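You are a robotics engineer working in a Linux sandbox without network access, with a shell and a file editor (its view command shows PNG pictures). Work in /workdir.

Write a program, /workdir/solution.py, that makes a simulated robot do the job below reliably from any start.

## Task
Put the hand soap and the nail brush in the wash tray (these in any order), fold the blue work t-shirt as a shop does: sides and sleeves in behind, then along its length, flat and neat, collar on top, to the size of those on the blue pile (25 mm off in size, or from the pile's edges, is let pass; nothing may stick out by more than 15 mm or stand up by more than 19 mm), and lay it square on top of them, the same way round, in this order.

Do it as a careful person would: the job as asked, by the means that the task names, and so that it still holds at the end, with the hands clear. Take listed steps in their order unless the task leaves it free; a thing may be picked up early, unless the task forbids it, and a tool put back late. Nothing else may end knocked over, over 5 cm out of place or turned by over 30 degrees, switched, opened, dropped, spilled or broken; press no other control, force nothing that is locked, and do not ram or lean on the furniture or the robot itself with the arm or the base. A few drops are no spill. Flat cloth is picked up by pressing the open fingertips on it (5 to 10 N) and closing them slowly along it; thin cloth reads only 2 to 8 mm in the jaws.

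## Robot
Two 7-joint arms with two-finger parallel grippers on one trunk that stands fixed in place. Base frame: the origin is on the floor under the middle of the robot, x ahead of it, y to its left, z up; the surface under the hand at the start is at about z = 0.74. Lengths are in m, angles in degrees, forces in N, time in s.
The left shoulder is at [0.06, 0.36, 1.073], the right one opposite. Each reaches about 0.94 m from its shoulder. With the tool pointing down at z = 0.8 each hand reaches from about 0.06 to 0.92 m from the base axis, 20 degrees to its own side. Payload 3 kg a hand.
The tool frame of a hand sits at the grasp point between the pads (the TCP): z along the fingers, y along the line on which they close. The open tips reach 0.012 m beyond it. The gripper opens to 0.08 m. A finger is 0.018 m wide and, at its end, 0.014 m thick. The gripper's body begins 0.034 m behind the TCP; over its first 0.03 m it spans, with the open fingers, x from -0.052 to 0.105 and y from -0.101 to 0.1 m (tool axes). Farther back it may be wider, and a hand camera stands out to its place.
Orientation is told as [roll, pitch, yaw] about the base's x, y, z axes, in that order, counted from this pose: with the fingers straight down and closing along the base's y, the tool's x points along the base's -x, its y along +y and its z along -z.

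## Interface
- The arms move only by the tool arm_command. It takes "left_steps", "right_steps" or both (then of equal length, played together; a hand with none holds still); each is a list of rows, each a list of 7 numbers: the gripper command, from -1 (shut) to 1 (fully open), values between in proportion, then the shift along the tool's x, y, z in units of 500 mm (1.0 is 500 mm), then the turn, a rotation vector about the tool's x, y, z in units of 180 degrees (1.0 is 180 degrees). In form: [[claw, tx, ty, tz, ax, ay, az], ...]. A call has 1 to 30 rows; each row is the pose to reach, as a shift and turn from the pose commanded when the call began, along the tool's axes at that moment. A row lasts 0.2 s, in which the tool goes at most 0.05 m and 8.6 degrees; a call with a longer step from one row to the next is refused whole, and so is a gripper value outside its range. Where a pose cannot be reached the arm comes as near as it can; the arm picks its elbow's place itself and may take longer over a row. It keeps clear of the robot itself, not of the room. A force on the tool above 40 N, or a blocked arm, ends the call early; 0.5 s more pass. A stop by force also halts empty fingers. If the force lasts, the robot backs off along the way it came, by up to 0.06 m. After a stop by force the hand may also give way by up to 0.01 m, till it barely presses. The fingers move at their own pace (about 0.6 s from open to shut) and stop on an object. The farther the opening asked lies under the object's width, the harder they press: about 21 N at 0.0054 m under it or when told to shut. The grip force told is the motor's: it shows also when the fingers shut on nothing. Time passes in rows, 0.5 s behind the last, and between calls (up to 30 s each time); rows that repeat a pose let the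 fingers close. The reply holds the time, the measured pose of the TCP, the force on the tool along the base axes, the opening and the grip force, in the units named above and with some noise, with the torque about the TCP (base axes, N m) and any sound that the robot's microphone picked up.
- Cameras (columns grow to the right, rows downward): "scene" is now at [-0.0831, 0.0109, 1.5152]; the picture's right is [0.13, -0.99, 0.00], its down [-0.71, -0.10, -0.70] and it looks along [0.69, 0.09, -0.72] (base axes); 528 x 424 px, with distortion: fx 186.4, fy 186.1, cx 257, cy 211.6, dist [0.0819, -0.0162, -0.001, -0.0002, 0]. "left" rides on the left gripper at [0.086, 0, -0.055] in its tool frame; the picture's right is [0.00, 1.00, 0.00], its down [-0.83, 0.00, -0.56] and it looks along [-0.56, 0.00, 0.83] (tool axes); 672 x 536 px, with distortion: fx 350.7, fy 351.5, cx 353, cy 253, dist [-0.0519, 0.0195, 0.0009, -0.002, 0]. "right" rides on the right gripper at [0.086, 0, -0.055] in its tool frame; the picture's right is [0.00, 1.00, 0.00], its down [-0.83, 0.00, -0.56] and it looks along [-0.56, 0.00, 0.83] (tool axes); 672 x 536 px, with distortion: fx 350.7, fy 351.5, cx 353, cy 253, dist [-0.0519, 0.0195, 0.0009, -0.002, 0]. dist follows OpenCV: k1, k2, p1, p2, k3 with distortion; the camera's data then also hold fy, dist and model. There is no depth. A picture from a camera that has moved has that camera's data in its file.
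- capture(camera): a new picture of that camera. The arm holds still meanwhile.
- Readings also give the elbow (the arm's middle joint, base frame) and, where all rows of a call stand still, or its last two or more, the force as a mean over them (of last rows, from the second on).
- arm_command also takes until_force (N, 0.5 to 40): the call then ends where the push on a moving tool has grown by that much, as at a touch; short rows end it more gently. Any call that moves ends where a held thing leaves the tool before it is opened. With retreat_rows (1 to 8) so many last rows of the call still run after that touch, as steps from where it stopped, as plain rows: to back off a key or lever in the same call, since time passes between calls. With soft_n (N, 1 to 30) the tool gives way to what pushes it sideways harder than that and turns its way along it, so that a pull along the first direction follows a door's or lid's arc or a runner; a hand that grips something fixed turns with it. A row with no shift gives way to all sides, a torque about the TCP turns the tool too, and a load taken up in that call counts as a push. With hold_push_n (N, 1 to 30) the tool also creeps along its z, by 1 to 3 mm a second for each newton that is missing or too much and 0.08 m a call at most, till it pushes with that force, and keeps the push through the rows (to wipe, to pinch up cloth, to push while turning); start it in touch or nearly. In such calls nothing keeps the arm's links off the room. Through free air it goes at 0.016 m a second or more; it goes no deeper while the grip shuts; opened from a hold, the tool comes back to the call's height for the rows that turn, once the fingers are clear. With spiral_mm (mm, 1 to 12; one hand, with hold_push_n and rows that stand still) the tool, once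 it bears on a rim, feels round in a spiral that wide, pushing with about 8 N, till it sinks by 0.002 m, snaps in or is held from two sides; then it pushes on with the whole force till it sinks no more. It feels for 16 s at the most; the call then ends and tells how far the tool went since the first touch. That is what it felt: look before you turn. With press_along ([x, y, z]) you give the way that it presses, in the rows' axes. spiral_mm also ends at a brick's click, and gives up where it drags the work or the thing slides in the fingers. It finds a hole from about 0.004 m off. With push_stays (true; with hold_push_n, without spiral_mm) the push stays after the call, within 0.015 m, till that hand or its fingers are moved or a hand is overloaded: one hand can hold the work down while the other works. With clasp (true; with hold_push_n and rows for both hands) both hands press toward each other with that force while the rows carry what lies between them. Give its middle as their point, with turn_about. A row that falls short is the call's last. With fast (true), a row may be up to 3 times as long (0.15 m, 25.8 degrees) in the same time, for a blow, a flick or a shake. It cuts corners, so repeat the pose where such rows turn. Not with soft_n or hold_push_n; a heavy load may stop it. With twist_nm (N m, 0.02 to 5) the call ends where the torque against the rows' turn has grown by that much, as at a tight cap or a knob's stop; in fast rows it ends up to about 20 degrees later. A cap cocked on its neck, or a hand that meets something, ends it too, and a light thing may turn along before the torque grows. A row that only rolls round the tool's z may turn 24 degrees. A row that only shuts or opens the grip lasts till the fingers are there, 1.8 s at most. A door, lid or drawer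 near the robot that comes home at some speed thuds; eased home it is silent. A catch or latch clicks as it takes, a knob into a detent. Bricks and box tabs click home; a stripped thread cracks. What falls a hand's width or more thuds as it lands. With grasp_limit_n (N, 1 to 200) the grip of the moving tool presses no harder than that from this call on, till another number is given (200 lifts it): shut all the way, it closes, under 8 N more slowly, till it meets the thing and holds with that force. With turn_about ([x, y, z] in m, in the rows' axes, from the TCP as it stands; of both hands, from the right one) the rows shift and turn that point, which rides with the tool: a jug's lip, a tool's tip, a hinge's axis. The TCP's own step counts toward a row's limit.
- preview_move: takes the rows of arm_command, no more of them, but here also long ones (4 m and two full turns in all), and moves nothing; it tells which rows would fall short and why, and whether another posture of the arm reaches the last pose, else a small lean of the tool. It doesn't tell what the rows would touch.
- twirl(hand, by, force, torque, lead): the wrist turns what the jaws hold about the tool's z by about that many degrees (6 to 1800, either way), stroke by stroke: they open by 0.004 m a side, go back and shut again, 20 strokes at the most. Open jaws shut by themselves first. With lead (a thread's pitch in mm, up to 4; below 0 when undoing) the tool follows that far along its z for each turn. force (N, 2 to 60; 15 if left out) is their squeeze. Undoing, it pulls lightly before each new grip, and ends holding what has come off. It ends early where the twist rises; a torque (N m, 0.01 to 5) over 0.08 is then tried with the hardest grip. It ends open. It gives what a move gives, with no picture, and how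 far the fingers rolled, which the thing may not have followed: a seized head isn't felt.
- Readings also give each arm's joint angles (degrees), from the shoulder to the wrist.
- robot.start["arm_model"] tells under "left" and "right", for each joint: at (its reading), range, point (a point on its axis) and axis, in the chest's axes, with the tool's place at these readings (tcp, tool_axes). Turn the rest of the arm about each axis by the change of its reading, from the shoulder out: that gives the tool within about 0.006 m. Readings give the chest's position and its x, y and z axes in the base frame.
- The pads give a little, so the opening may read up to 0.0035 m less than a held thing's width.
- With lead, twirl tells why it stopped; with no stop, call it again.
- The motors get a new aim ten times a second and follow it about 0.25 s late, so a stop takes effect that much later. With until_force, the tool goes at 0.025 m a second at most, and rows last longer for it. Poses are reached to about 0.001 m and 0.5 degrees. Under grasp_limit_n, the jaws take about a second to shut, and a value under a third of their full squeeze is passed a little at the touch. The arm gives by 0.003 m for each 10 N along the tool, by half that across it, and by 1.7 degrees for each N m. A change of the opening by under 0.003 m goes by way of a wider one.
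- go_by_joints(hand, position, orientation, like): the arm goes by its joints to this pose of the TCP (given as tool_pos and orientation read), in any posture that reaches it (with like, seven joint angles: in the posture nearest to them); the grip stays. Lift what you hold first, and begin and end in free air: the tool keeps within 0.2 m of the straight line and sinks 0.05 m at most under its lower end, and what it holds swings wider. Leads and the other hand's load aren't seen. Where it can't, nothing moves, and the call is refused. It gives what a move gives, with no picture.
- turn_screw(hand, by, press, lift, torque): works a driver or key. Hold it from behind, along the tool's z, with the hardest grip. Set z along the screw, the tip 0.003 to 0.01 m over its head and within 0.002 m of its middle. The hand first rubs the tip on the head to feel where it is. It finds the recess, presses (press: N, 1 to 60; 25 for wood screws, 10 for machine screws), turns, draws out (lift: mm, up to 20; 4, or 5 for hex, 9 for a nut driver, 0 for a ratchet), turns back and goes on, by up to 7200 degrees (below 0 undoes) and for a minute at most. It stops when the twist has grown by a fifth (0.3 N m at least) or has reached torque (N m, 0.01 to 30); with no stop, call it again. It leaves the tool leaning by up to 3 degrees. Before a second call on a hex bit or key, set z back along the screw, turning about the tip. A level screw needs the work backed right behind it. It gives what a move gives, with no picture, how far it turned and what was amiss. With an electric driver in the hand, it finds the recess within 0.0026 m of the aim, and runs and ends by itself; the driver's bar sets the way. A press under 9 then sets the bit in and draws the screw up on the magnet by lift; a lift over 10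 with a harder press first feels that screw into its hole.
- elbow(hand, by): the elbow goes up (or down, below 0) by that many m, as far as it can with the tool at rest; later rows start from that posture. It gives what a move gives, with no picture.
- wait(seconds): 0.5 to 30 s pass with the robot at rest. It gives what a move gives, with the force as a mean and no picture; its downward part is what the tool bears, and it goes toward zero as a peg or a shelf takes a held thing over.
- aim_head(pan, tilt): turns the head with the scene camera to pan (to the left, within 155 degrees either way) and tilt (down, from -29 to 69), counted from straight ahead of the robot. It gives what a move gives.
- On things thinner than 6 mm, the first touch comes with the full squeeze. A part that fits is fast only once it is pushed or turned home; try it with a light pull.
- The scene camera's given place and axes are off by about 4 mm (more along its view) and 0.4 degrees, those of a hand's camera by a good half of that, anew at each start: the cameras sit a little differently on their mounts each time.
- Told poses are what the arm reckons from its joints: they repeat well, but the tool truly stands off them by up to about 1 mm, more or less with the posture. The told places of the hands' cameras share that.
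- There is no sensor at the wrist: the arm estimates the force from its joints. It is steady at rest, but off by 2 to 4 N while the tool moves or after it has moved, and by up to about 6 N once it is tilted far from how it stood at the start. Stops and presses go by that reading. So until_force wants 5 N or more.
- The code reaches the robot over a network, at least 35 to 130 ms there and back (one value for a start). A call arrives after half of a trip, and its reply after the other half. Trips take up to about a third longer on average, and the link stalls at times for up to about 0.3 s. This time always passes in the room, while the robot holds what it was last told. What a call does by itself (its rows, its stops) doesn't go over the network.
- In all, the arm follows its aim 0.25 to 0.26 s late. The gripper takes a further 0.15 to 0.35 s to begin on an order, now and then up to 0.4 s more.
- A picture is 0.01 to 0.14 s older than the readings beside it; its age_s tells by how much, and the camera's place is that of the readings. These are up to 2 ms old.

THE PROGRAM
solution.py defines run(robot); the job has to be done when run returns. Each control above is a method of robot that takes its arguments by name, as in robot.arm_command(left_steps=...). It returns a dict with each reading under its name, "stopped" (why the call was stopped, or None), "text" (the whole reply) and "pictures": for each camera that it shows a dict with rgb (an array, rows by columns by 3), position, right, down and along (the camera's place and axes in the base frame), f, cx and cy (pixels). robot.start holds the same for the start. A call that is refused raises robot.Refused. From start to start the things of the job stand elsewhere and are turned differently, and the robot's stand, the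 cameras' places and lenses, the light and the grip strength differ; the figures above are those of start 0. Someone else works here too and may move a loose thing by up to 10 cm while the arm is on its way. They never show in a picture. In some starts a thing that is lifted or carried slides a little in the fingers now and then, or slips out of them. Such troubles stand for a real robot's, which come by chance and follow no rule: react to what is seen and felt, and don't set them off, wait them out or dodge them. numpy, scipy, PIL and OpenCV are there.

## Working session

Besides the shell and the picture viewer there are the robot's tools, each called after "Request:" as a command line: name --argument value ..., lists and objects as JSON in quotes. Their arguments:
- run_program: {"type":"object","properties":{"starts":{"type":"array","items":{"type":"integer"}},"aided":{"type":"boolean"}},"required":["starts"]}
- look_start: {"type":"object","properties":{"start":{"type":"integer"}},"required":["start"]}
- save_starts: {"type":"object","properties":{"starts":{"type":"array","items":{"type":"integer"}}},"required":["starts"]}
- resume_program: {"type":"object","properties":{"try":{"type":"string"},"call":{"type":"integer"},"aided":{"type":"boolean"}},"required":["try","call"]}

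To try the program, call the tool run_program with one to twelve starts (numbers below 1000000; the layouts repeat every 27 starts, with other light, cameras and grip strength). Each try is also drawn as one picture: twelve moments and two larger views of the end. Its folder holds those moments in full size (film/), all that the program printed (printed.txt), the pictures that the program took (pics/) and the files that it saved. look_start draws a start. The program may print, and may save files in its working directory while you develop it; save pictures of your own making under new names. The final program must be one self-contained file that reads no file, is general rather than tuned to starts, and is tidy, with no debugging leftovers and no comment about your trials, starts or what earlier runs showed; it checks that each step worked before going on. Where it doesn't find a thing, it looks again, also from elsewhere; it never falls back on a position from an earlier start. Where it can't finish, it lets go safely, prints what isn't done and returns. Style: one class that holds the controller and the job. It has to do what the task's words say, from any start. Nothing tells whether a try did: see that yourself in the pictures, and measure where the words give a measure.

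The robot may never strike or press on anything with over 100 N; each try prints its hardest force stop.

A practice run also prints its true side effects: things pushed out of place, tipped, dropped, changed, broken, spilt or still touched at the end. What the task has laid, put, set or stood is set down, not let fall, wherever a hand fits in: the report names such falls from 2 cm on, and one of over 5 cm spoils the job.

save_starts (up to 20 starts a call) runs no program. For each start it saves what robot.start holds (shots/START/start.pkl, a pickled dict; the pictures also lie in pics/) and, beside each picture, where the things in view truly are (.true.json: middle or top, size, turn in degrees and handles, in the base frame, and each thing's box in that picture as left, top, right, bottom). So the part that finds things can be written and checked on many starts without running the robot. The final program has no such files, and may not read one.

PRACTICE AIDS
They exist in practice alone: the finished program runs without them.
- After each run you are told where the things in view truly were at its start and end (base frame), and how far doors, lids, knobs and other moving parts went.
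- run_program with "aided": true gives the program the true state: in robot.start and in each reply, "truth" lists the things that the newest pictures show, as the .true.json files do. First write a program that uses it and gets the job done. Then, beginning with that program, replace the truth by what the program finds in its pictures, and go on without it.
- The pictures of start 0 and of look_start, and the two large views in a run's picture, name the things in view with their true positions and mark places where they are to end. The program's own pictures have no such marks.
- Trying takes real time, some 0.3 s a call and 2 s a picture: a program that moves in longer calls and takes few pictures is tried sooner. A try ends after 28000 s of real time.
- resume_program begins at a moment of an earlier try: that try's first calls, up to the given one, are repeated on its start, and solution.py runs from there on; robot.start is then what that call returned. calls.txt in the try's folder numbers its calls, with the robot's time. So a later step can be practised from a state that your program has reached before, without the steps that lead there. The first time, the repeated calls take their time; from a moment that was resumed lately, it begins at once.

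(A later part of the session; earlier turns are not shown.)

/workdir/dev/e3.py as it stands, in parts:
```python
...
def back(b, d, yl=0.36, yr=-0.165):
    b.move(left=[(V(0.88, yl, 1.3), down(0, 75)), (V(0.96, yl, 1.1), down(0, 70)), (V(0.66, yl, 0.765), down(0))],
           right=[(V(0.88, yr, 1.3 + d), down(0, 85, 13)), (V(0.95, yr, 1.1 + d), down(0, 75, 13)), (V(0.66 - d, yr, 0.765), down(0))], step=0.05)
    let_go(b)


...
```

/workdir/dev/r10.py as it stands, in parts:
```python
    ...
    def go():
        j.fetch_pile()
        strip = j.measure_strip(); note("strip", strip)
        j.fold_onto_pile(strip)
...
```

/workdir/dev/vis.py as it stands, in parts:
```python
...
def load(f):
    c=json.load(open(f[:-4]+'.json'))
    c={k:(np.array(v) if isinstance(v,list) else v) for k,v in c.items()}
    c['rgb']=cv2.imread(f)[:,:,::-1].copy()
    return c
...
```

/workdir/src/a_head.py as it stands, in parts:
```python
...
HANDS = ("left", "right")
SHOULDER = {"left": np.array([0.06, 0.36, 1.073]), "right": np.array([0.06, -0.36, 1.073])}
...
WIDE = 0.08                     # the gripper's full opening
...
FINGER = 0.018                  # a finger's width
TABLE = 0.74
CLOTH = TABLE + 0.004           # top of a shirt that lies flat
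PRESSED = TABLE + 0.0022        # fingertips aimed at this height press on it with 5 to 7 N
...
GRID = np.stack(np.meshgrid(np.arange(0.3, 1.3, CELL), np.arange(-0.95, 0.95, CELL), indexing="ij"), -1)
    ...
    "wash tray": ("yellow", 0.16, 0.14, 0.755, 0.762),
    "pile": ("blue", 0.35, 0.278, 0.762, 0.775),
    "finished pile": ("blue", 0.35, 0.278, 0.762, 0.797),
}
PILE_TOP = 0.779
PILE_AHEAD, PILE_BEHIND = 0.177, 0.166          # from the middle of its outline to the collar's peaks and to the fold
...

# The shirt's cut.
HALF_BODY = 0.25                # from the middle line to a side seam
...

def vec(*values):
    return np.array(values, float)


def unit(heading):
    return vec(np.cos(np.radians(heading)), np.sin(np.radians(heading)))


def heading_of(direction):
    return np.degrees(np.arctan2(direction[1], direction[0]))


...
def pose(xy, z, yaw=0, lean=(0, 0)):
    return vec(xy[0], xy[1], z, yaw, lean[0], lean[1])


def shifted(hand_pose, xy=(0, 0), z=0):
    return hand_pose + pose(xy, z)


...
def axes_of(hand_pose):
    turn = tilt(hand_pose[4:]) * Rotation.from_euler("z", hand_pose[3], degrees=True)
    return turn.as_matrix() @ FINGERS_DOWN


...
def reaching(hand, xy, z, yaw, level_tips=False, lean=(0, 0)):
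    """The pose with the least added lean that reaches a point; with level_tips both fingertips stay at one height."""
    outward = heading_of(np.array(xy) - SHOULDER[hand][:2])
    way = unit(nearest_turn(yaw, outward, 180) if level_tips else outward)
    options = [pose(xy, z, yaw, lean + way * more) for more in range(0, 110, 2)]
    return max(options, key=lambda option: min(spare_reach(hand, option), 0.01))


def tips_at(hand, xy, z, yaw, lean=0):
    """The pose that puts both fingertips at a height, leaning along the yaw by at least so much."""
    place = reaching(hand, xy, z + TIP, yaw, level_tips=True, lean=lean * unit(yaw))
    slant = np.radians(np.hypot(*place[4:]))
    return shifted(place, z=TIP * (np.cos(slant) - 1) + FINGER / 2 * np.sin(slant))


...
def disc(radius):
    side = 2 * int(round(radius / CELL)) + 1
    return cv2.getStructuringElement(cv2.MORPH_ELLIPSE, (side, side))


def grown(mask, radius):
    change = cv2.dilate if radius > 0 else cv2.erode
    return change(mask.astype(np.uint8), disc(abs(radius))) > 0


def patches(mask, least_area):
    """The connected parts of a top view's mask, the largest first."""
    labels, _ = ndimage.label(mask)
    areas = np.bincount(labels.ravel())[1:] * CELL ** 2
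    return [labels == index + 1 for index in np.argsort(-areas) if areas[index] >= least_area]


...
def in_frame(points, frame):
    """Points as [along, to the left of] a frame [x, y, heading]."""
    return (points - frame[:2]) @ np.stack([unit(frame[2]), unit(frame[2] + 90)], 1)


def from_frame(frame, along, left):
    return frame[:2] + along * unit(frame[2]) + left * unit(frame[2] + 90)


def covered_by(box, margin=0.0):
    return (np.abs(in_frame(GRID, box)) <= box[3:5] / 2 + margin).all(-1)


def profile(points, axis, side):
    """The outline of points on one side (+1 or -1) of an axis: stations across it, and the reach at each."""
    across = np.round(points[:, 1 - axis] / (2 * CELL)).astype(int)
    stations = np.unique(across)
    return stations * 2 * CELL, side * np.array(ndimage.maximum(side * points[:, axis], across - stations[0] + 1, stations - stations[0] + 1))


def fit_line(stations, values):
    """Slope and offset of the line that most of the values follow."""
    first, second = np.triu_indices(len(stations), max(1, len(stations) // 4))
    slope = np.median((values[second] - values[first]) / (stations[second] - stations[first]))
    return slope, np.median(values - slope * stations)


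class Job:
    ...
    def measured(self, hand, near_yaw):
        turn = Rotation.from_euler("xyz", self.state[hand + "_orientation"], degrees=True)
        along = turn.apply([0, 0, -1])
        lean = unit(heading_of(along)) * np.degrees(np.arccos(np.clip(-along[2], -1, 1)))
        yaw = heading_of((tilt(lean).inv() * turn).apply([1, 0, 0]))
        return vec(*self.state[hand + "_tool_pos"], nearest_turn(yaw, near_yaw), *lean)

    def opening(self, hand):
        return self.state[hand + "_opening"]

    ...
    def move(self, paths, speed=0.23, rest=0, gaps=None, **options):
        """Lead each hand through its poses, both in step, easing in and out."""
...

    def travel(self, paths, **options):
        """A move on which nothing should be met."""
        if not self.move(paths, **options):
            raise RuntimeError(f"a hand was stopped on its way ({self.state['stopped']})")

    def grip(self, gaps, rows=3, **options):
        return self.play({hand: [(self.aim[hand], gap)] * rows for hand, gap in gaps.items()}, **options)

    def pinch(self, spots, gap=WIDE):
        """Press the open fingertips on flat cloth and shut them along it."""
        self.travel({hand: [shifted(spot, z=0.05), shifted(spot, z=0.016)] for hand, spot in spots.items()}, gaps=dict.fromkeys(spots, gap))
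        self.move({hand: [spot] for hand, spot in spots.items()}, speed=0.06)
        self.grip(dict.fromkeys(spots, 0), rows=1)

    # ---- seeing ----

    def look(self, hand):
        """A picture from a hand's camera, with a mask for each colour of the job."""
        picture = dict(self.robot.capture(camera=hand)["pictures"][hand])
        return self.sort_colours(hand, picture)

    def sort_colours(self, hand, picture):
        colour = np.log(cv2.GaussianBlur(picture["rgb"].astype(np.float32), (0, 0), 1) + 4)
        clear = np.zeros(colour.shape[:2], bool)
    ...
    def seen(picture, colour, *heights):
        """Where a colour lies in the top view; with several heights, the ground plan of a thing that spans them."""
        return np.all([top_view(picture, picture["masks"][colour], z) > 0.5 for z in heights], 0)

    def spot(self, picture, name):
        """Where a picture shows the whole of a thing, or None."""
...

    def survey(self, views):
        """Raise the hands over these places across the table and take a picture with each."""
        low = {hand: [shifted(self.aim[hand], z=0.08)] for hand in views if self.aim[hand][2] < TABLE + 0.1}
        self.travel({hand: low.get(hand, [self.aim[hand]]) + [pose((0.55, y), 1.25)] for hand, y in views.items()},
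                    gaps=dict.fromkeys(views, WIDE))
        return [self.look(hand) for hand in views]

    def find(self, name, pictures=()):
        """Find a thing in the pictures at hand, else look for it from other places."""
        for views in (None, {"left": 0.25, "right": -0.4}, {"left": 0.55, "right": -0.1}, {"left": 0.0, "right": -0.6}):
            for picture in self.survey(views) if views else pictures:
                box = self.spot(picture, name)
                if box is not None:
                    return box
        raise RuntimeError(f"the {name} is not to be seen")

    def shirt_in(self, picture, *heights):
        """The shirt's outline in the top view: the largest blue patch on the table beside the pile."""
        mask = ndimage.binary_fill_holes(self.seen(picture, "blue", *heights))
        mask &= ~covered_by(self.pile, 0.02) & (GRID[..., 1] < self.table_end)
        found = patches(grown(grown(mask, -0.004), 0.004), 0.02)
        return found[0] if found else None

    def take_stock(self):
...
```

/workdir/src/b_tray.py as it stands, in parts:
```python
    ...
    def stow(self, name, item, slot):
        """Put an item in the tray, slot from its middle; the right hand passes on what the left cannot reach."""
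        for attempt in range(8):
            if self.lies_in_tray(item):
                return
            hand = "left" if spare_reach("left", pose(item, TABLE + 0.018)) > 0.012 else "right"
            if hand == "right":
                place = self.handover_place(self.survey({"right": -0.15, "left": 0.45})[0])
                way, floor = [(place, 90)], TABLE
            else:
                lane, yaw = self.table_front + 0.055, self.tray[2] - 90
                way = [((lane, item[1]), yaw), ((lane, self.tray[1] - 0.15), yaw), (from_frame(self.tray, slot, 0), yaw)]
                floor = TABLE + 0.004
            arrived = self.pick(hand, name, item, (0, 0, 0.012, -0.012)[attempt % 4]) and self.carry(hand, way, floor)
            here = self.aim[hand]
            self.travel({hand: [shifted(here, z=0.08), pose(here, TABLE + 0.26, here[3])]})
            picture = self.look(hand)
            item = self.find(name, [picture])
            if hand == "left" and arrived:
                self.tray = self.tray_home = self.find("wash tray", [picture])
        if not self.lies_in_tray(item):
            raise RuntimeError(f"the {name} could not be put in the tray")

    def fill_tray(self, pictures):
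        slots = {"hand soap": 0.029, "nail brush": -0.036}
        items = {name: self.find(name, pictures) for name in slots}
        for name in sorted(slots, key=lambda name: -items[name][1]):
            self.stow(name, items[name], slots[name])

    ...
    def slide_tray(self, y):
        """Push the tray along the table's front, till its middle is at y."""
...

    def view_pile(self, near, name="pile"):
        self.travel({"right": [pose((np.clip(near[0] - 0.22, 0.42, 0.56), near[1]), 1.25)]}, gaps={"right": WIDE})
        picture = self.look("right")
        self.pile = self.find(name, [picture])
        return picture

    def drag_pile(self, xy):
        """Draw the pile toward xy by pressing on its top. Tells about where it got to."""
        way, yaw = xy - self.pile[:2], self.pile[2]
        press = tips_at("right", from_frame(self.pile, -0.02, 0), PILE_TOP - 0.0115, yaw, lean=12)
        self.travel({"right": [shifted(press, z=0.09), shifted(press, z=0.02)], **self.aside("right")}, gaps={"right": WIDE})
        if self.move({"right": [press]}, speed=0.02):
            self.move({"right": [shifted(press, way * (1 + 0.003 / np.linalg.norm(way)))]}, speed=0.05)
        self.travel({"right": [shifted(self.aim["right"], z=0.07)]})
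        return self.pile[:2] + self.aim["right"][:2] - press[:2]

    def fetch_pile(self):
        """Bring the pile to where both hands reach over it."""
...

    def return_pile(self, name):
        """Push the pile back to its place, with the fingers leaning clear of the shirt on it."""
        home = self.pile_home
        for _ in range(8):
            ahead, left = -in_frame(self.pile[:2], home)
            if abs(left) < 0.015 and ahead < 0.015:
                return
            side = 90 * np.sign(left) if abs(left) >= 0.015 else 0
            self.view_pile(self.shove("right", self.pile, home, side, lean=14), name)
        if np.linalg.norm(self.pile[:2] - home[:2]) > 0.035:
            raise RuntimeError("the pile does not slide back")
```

View /workdir/tmp/a.png

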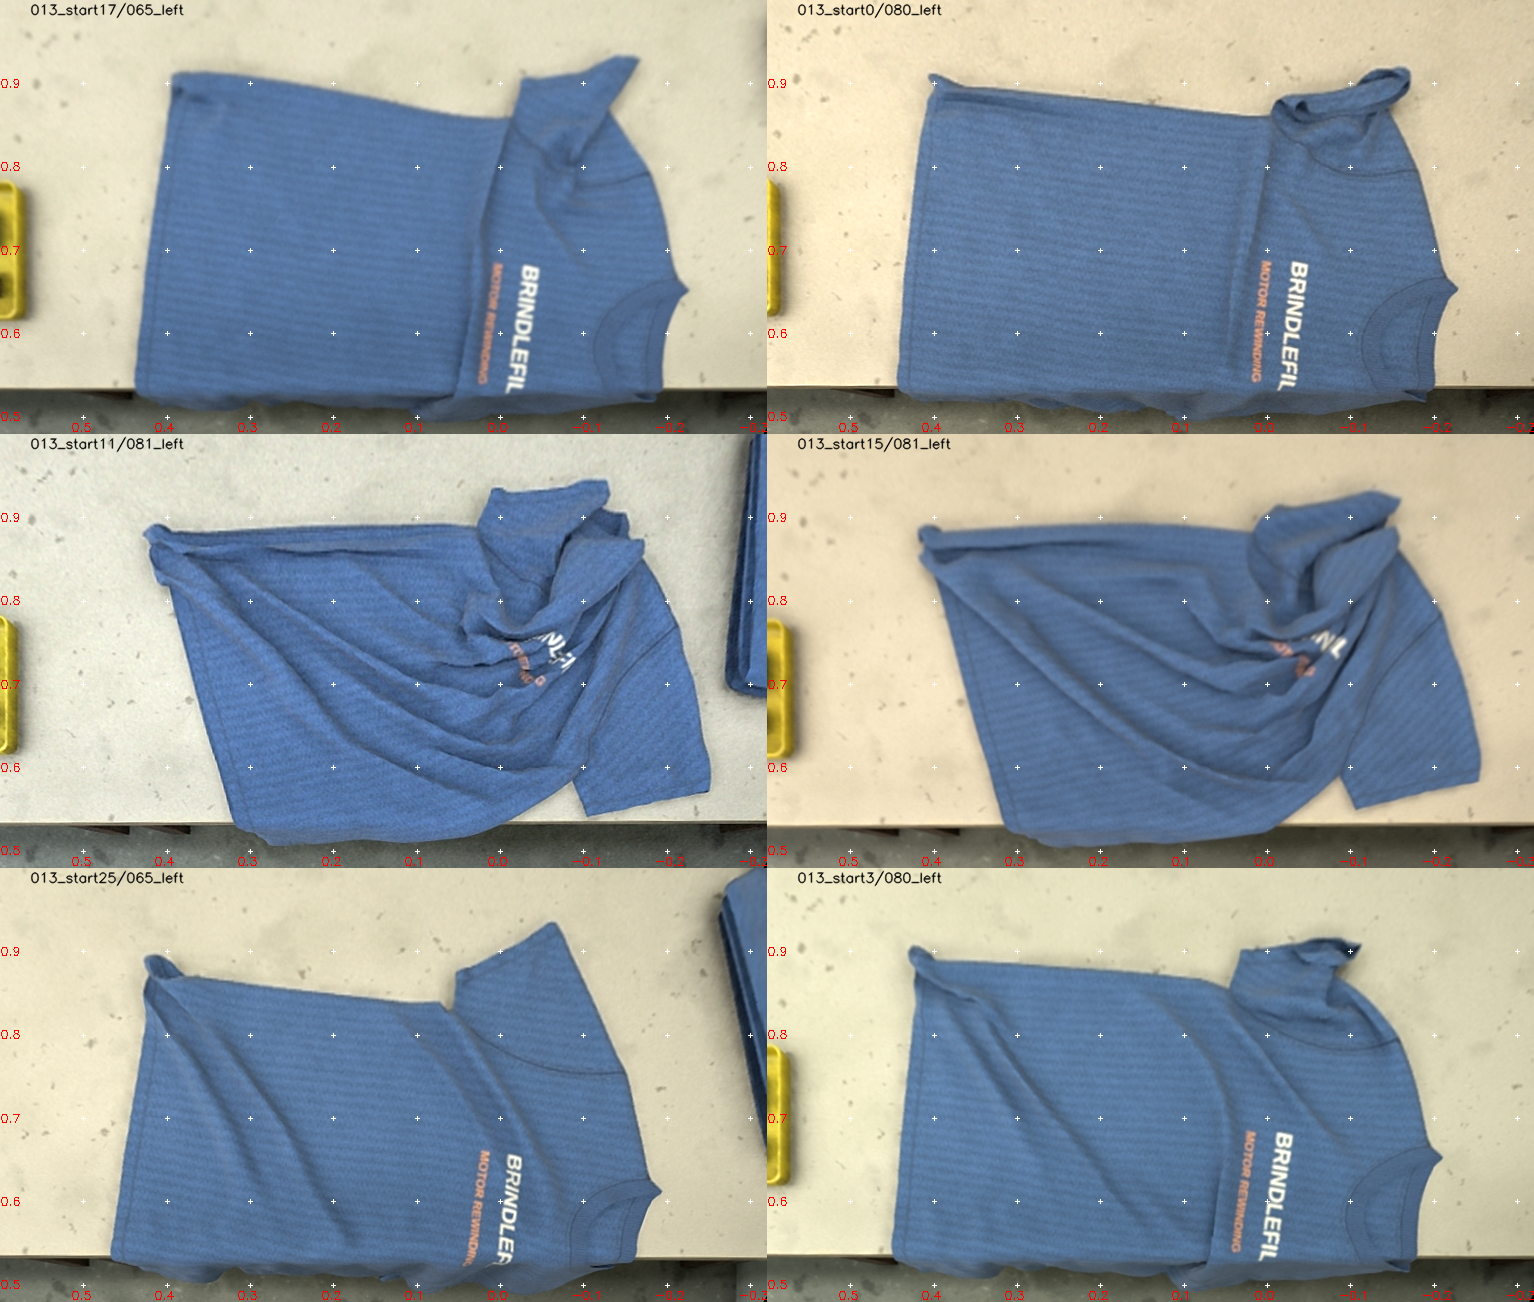

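```bash
cd /workdir; python - <<'EOF'
s=open('src/a_head.py').read()
a=s.index("# The shirt's cut."); b=s.index("def vec(")
s=s[:a]+'''# The shirt's cut, and how it is folded.
HALF_HEM = 0.23
HALF_COLLAR = 0.073             # from the middle line to a peak of the collar
FOLD_LINE = 0.651               # from hem to shoulder, where a side is folded in
FOLDED_WIDTH = 0.27
FOLDED_LENGTH = 0.362           # of cloth from the collar's peaks to the cross fold
RIDGE = WIDE / 2                # a pinch gathers a ridge this high
HEM_INSET, SHOULDER_INSET = 0.016, 0.024
EDGE_INSET = 0.052              # held this far in, a side that is folded under hangs in balance and stays shut
SLEEVE_ON_HEAP = (0.0, -0.043)
SLEEVE_HEIGHT = 0.054
SLEEVE_YAW = 37
HEM_ON_HEAP = (0.165, -0.015)


'''+s[b:]
a=s.index("    def travel("); b=s.index("    def grip(")
s=s[:a]+'''    def travel(self, paths, **options):
        """A move of empty hands on which nothing should be met. An arm that gets stuck is unwound and sent again."""
        for _ in range(2):
            self.move(paths, **options)
            stuck = [hand for hand, path in paths.items() if np.linalg.norm(self.aim[hand][:3] - path[-1][:3]) > 0.03]
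            if not stuck:
                return
            if min(self.gap.values()) == 0:
                break
            for hand in stuck:
                self.unwind(hand)
            paths = {hand: [pose(path[0], max(path[0][2], TABLE + 0.2), path[0][3], path[0][4:]), *path] if hand in stuck else path[-1:]
                     for hand, path in paths.items()}
        raise RuntimeError(f"a hand does not get where it should ({self.state['stopped'] or 'out of reach'})")

    def unwind(self, hand):
        """Take an arm back to its plain posture, high over the table's front."""
        self.move({hand: [shifted(self.aim[hand], z=max(TABLE + 0.25 - self.aim[hand][2], 0.01))]})
        self.state = self.robot.go_by_joints(hand=hand, position=[0.5, 1.2 * SHOULDER[hand][1], 1.1], orientation=[0, 0, 0],
                                             like=list(self.robot.start[hand + "_joint angles"]))
        self.aim[hand] = self.measured(hand, 0)

'''+s[b:]
open('src/a_head.py','w').write(s)
EOF
cat > src/c_spread.py <<'EOF'

    # ---- spreading the shirt ----

    def find_shirt(self, y, *heights):
        for view in (y, y + 0.1, y - 0.1):
            self.travel({"left": self.way_up("left", view), "right": self.way_up("right", view - 0.65)}, gaps=dict.fromkeys(HANDS, WIDE))
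            mask = self.shirt_in(self.look("left"), *heights)
            if mask is not None:
                return mask
        raise RuntimeError("the shirt is not to be seen")

    @staticmethod
    def corner_near(mask, xy, radius):
        """A place to pinch just inside the outline's sharpest corner near xy, or None."""
        cover = cv2.filter2D(mask.astype(np.float32), -1, disc(0.022) / disc(0.022).sum())
        distance = np.linalg.norm(GRID - xy, axis=-1)
        score = np.where(mask & (distance < radius), cover + 2 * distance, np.inf)
        tip = np.unravel_index(score.argmin(), score.shape)
        if not score[tip] < 0.6:
            return None
        inward = GRID[mask & (np.linalg.norm(GRID - GRID[tip], axis=-1) < 0.025)].mean(0) - GRID[tip]
        return GRID[tip] + 0.016 * inward / np.linalg.norm(inward)

    def take_sleeve(self, heap):
        """Nip the flap that lies on top of the heap, no deeper than it takes to catch it."""
        xy = from_frame(heap, *SLEEVE_ON_HEAP)
        for z in TABLE + SLEEVE_HEIGHT - vec(0, 0.009, 0.018, 0.027):
            nip = reaching("right", xy, z, heap[2] + SLEEVE_YAW)
            self.travel({"right": [shifted(nip, z=0.06), nip]}, gaps={"right": 0.05})
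            self.grip({"right": 0}, rows=1)
            self.move({"right": [shifted(nip, (0, -0.03), 0.04)]})
            if self.opening("right") > ONE_PLY:
                return
        raise RuntimeError("the sleeve could not be taken")

    def take_hem_corner(self, xy):
        for _ in range(3):
            self.travel({"left": [pose(xy + (0, 0.03), TABLE + 0.14)]}, gaps={"left": WIDE})
            mask = grown(grown(self.seen(self.look("left"), "blue", CLOTH + 0.006), -0.002), 0.002)
            corner = self.corner_near(mask, xy, 0.05)
            if corner is not None:
                self.pinch({"left": tips_at("left", corner, CLOTH, 0)}, 0.056)
                if self.opening("left") > ONE_PLY:
                    return
        raise RuntimeError("the hem's corner could not be taken")

    def take_from_heap(self):
        """Take one side of the shirt: the sleeve's end in the right hand, the hem's corner in the left."""
        points = GRID[self.find_shirt(0.15, CLOTH, TABLE + 0.03)]
        axis = np.linalg.eigh(np.cov(points.T))[1][:, 1]
        axis *= -np.sign((((points - points.mean(0)) @ axis) ** 3).mean())     # toward the broad end
        heap = vec(*points.mean(0), heading_of(axis))
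        corner = from_frame(heap, *HEM_ON_HEAP)
        self.travel({"left": [pose(corner + (-0.05, 0.2), TABLE + 0.2)],
                     "right": [pose(heap[:2] + (-0.03, -0.1), TABLE + 0.2, heap[2] + SLEEVE_YAW)]})
        self.take_sleeve(heap)
        self.travel({"right": [pose(from_frame(heap, -0.14, 0), TABLE + 0.15, 180)], "left": [pose(corner + (0, 0.03), TABLE + 0.14)]})
        self.take_hem_corner(corner)

    def take_far_side(self, mask):
        """Take the two far corners of a shirt that lies spread, but not smooth."""
        points, spots = GRID[mask], {}
        for hand, way, yaw in (("left", 45, 0), ("right", -25, 180)):
            tip = points[(points @ unit(way)).argmax()]
            spots[hand] = tips_at(hand, tip - 0.025 * unit(way), PRESSED, yaw)
        self.travel({hand: [shifted(spot, z=0.15)] for hand, spot in spots.items()})
        self.pinch(spots, 0.056)
        self.holding()

    def holding(self):
        if min(self.opening(hand) for hand in HANDS) < ONE_PLY:
            raise RuntimeError("the shirt slipped from a hand")

    def lead(self, places, yaws, **options):
        """Move the cloth in both hands through places: for each a pair of (xy, z)."""
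        self.sweep([{hand: reaching(hand, *place[side], yaws[side]) for side, hand in enumerate(HANDS)} for place in places], **options)

    def sweep(self, keys, **options):
        """Move the cloth in both hands through pairs of poses."""
        self.travel({hand: [key[hand] for key in keys] for hand in HANDS}, **options)
        self.holding()

    def let_go(self, gap, ways):
        """Open both hands and draw them off the cloth, each along its way."""
        self.grip(dict.fromkeys(HANDS, gap), rows=1)
        self.move({hand: [shifted(self.aim[hand], way[:2], way[2]), shifted(self.aim[hand], way[:2], 0.09)] for hand, way in zip(HANDS, ways)})

    def lay_open(self):
        """Let the shirt hang from its side, then draw it over the table's front edge, so that it lies smooth, face up."""
        span, edge, slant, yaws = 0.54, self.table_front, 0.16, (0, 180)
        right = max(-0.13, self.pile[1] + 0.27)
        self.lead([(((0.7, 0.25), 1.0), ((0.7, -0.15), 1.1)), (((0.55, 0.36), 1.3), ((0.55, -0.16), 1.41))], yaws)
        self.lead([(((edge - 0.075, right + span - slant), TABLE + 0.24), ((edge - 0.075, right - slant), TABLE + 0.26))], yaws)
        places = []
        for drawn, slope, rest in ((0.25, 70, 0.9), (0.25, 45, 0.7), (0.26, 25, 0.5), (0.29, 10, 0.3), (0.335, 3, 0)):
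            ends = [(edge, CLOTH + 0.004) + (drawn + extra) * unit(slope) for extra in (0, 0.02)]
            places.append([((x, right + y - slant * rest), z) for (x, z), y in zip(ends, (span, 0))])
        self.lead(places, yaws)
        self.let_go(0.04, [(0, 0.04, 0.01), (0, -0.04, 0.01)])

    def side_fold_line(self, mask):
        """The ends, at hem and shoulder, of the line on which the far side folds in; None if the shirt does not lie open."""
        points = GRID[mask & (GRID[..., 0] > self.table_front + 0.02)]
        (ys, far), (xs, left) = profile(points, 0, 1), profile(points, 1, 1)
        seam = (ys < ys[-1] - 0.08) & (ys > ys[-1] - 0.33)
        hem = xs < np.median(far[ys > ys[-1] - 0.33]) - 0.04
        if min(seam.sum(), hem.sum()) < 30:
            return None
        (seam_slope, seam_x), (hem_slope, hem_y) = fit_line(ys[seam], far[seam]), fit_line(xs[hem], left[hem])
        y = (hem_y + hem_slope * seam_x) / (1 - hem_slope * seam_slope)
        frame = vec(seam_x + seam_slope * y, y, heading_of((-1, -hem_slope)))     # on the hem's corner, heading along the hem
        inward, up = profile(in_frame(points, frame), 1, 1)
        top = np.where((inward > 0.09) & (inward < 0.26), up, 0).argmax()
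        peak = vec(inward[top], up[top])
        across = peak[0] - FOLDED_WIDTH / 2 + HALF_COLLAR
        shoulder = vec(across, np.interp(across, inward, up))
        has_collar = min(peak[1] - shoulder[1], 2 * (peak[1] - np.interp(peak[0] + 0.04, inward, up))) > 0.014
        if not has_collar or abs(seam_slope + hem_slope) > 0.2 or not -0.07 < shoulder[1] - FOLD_LINE < 0.02:
            return None
        return from_frame(frame, HALF_HEM - FOLDED_WIDTH / 2, 0), from_frame(frame, *shoulder)

    def spread_shirt(self):
        self.take_from_heap()
        for _ in range(3):
            self.lay_open()
            mask = self.find_shirt(0.15, CLOTH)
            line = self.side_fold_line(mask)
            if line is not None:
                return line
            self.take_far_side(mask)
        raise RuntimeError("the shirt does not lie open")
EOF
cat > src/d_fold.py <<'EOF'

    # ---- folding ----

    def fold_sides(self, hem, shoulder):
        """Lift the shirt by the far fold line, lay the near side down backward, then the middle over both sides."""
        heading = heading_of(hem - shoulder)
        spots = {"left": tips_at("left", hem - HEM_INSET * unit(heading), PRESSED - 0.001, heading - 180),
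                 "right": tips_at("right", shoulder + SHOULDER_INSET * unit(heading), PRESSED - 0.001, heading)}
        self.travel({hand: [shifted(spot, z=0.12)] for hand, spot in spots.items()})
        self.pinch(spots)
        right, far = -0.06, self.table_front + 0.02 + FOLDED_WIDTH
        left = right + FOLD_LINE - HEM_INSET - SHOULDER_INSET + 0.008

        def at(back, height, skew=0.0, short=0.0):
            return ((far - back + skew, left - 1.2 * short), TABLE + height), ((far - back - skew, right - short), TABLE + height)

        self.lead([at(0.08, 0.2, short=0.06), at(0.05, 0.5, 0.012), at(0.145, 0.382, 0.012)], (-90, 90))
        self.lead([at(0.285, 0.269, 0.012), at(0.315, 0.245, 0.012)], (-90, 90), speed=0.15)
        self.lead([at(0.26, 0.225), at(RIDGE + 0.07, 0.068), at(RIDGE, 0.022)], (-90, 90), speed=0.15)
        self.let_go(0.04, [(0.02, 0, 0.025)] * 2)

    def measure_strip(self):
        """The shirt with its sides in: [x, y between the collar's peaks, heading toward them, length, width]."""
        points = GRID[self.find_shirt(0.2, CLOTH + 0.004)]
        ys, far = profile(points, 0, 1)
        near = profile(points, 0, -1)[1]
        body = (ys > ys[0] + 0.07) & (ys < ys[-1] - 0.05)
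        slope, offset = fit_line(ys[body], (far + near)[body] / 2)
        axis = vec(offset, 0, heading_of((-slope, -1)))
        local = in_frame(points, axis)
        collar, hem = local[np.abs(local[:, 1]) < 0.1, 0].max(), local[np.abs(local[:, 1]) < 0.1, 0].min()
        fold = local[np.abs(local[:, 0] - collar + FOLDED_LENGTH) < 0.02, 1]
        return vec(*from_frame(axis, collar, (fold.max() + fold.min()) / 2), axis[2], collar - hem, np.ptp(fold))

    @staticmethod
    def across(middle, z, heading, half, leans, pitch=0):
        """Both hands' poses on a fold that lies across a heading, their wrists leaning outward."""
        left, ahead = unit(heading + 90), pitch * unit(heading)
        return {"left": reaching("left", middle + half * left, z, heading - 90, lean=ahead - leans[0] * left),
                "right": reaching("right", middle - half * left, z, heading + 90, lean=ahead + leans[1] * left)}

    def lift_by_cross_fold(self, strip):
        """Pinch the cross fold near both ends and lift it, so that the two halves hang back to back. Tells half the hands' span."""
        fold, half = from_frame(strip, -FOLDED_LENGTH, 0), strip[4] / 2 - EDGE_INSET
        left = unit(strip[2] + 90)
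        spots = {"left": tips_at("left", fold + half * left, PRESSED, strip[2] - 90, 12),
                 "right": tips_at("right", fold - half * left, PRESSED - 0.001, strip[2] + 90, 24)}
        self.travel({"left": [pose((0.7, fold[1] + 0.2), 1.05, -90), shifted(spots["left"], (0, 0.05), 0.15)],
                     "right": [pose((0.55, -0.25), 1.0), shifted(spots["right"], (0, -0.25), 0.12)]})
        self.travel({hand: [shifted(spot, z=0.07)] for hand, spot in spots.items()})
        self.pinch(spots)
        self.sweep([self.across(fold + (0, -0.04), 0.87, -85, half, (12, 26)), self.across(fold + (0, -0.15), 1.03, -70, half, (12, 26)),
                    self.across(vec(0.68, -0.08), 1.15, -45, half, (12, 30))])
        return half

    def lay_on_pile(self, half):
        """Lay the hanging shirt on the pile, the collar first, and draw it smooth toward the near edge."""
        def over(ahead, height, leans, pitch):
            return self.across(from_frame(self.pile, ahead - PILE_BEHIND, 0), PILE_TOP + height, self.pile[2], half, leans, pitch)

        self.sweep([self.across(vec(0.73, -0.19), 1.16, -5, half, (20, 24)), over(0.36, 0.375, (30, 15), 0)], rest=3)
        self.sweep([over(0.35, 0.34, (30, 15), 0), over(0.19, 0.2, (30, 20), 15), over(0.07, 0.075, (30, 24), 30),
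                    over(0.02, 0.03, (30, 24), 45)], speed=0.14)
        self.let_go(0.026, [-axes_of(self.aim[hand])[:, 2] * (0.045, 0.045, 0.022) for hand in HANDS])

    def misfit(self, picture):
        """How far the edges of the shirt on the pile are from the pile's (left, right, fold, collar), and how far any bit sticks out."""
        mask = ndimage.binary_fill_holes(self.seen(picture, "blue", PILE_TOP + 0.01)) & covered_by(self.pile, 0.15)
        local = in_frame(GRID[patches(grown(grown(mask, -0.002), 0.002), 0.02)[0]], self.pile)
        offsets, bulges = [], []
        for axis, side, edge in ((1, 1, FOLDED_WIDTH / 2), (1, -1, FOLDED_WIDTH / 2), (0, -1, PILE_BEHIND), (0, 1, PILE_AHEAD - 0.015)):
            stations, reach = profile(local, axis, side)
            usual = np.median(side * reach[np.abs(stations - stations.mean()) < 0.4 * np.ptp(stations)])
            offsets.append(usual - edge)
            bulges.append((side * reach).max() - usual)
        return vec(*offsets), vec(*bulges)

    # ---- the job ----

    def put_down(self):
        """Lower whatever is still held onto the table, and let go."""
        held = [hand for hand in HANDS if self.gap[hand] == 0 and self.opening(hand) > ONE_PLY]
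        if held:
            ends = {hand: pose((0.7, np.clip(self.aim[hand][1], *sorted((0.1, SHOULDER[hand][1] + 0.05)))), TABLE + 0.03, self.aim[hand][3]) for hand in held}
            self.move({hand: [pose(end, max(self.aim[hand][2], TABLE + 0.1), end[3]), shifted(end, z=0.03)] for hand, end in ends.items()})
            self.move({hand: [shifted(end, z=-0.015)] for hand, end in ends.items()}, until_force=6)
        self.grip(dict.fromkeys(HANDS, WIDE), rows=1)

    def stand_clear(self):
        self.travel({hand: self.way_up(hand, SHOULDER[hand][1]) for hand in HANDS}, gaps=dict.fromkeys(HANDS, WIDE))

    def attempt(self, step, undone):
        """Run a step; where it fails, let go safely and tell what is not done."""
        try:
            step()
            return True
        except (RuntimeError, self.robot.Refused) as trouble:
            print(f"Not done: {undone} ({trouble}).")
            self.put_down()
            return False

    def fold_and_stack(self):
        self.slide_tray(min(self.table_end - 0.04, 0.68))
        self.fold_sides(*self.spread_shirt())
        strip = self.measure_strip()
        self.fetch_pile()
        self.lay_on_pile(self.lift_by_cross_fold(strip))
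        self.travel({"left": [pose((0.5, 0.1), 1.0, -45)], "right": [pose((0.45, self.pile[1] - 0.1), 1.05, 60)]})
        self.misfit(self.look_over(self.pile))

    def work(self):
        if self.attempt(lambda: self.fill_tray(self.take_stock()), "the tray is not filled and the shirt is not folded"):
            self.attempt(self.fold_and_stack, "the shirt does not lie neatly folded on the pile")
            self.attempt(self.return_pile, "the pile is not back in its place")
            self.attempt(lambda: self.slide_tray(self.tray_home[1]), "the tray is not back in its place")
        self.attempt(self.stand_clear, "the hands are not clear")
EOF
python - <<'EOF'
s=open('/workdir/src/a_head.py').read()
a=s.index("    def survey("); b=s.index("    def find(")
s=s[:a]+'''    def way_up(self, hand, y):
        """The way to a place from which a hand's camera overlooks the table."""
        return [shifted(self.aim[hand], z=0.08 * (self.aim[hand][2] < TABLE + 0.1)), pose((0.55, y), 1.25)]

    def survey(self, views):
        """Raise the hands over these places across the table and take a picture with each."""
        self.travel({hand: self.way_up(hand, y) for hand, y in views.items()}, gaps=dict.fromkeys(views, WIDE))
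        return [self.look(hand) for hand in views]

'''+s[b:]
s=s.replace("TABLE = 0.74\n","ONE_PLY = 0.0012                # jaws that read less hold nothing\nTABLE = 0.74\n",1)
s=s.replace('''    "finished pile": ("blue", 0.35, 0.278, 0.762, 0.797),\n''','')
s=s.replace('''"pile": ("blue", 0.35, 0.278, 0.762, 0.775)''','''"pile": ("blue", 0.35, 0.278, 0.762, 0.775)''')
open('/workdir/src/a_head.py','w').write(s)
s=open('/workdir/src/b_tray.py').read()
a=s.index("    def view_pile("); b=s.index("    def drag_pile(")
s=s[:a]+'''    def look_over(self, xy):
        self.travel({"right": [pose((np.clip(xy[0] - 0.2, 0.44, 0.58), xy[1]), 1.25)]}, gaps={"right": WIDE})
        return self.look("right")

    def view_pile(self, xy):
        self.pile = self.find("pile", [self.look_over(xy)])

'''+s[b:]
s=s.replace("def return_pile(self, name):","def return_pile(self):").replace("side, lean=14), name)","side, lean=14))")
s=s.replace("self.tray = self.tray_home = self.find(\"wash tray\", [picture])","self.tray = self.tray_home = self.find(\"wash tray\", [picture])")
open('/workdir/src/b_tray.py','w').write(s)
EOF
cat > dev/t2.py <<'EOF'
import sys,glob,json; sys.path.insert(0,'/workdir/dev'); import vis
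src=''.join(open(f).read() for f in sorted(glob.glob('/workdir/src/[a-y]_*.py'))); exec(src)
np.set_printoptions(suppress=True,precision=3,linewidth=200)
def job(front=0.534,end=0.70):
    j=Job.__new__(Job); j.table_colour={}; j.table_front=front; j.table_end=end; j.pile=vec(0.83,-0.5,0,0.35,0.278); return j
def pic(j,f):
    hand='left' if 'left' in f else 'right'
    import os; first=sorted(glob.glob(os.path.dirname(f)+f'/*_{hand}.png'))
    first=[x for x in first if not x.endswith('000_'+hand+'.png')][0]
    if hand not in j.table_colour: j.sort_colours(hand,vis.load(first))
    return j.sort_colours(hand,vis.load(f))
if __name__=='__main__':
    for f in '013_start17/pics/065_left.png 013_start0/pics/080_left.png 013_start11/pics/081_left.png 013_start15/pics/081_left.png 013_start25/pics/065_left.png 013_start3/pics/080_left.png'.split():
        j=job(); print(f,j.side_fold_line(j.shirt_in(pic(j,'/workdir/runs/'+f),CLOTH)))
    j=job(); j.pile=vec(0.631,-0.347,18.4,0.348,0.275); print(j.misfit(pic(j,'/workdir/runs/028_start17/pics/121_right.png')))
    j=job(); j.pile=vec(0.631,-0.347,18.4,0.348,0.275); print(j.misfit(pic(j,'/workdir/runs/028_start17/pics/094_right.png')))
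    print(j.spot(pic(j,'/workdir/runs/028_start17/pics/121_right.png'),'pile'))
EOF
python dev/t2.py
```

```text
013_start17/pics/065_left.png (array([0.828, 0.403]), array([ 0.714, -0.199]))
013_start0/pics/080_left.png (array([0.805, 0.419]), array([ 0.713, -0.201]))
013_start11/pics/081_left.png None
013_start15/pics/081_left.png None
013_start25/pics/065_left.png (array([0.779, 0.43 ]), array([ 0.675, -0.167]))
013_start3/pics/080_left.png (array([0.797, 0.426]), array([ 0.715, -0.181]))
(array([ 0.014,  0.028,  0.008, -0.006]), array([0.002, 0.011, 0.002, 0.016]))
(array([-0.004, -0.007,  0.012, -0.01 ]), array([0.006, 0.002, 0.002, 0.013]))
[ 0.638 -0.36  18.435  0.349  0.336]
```

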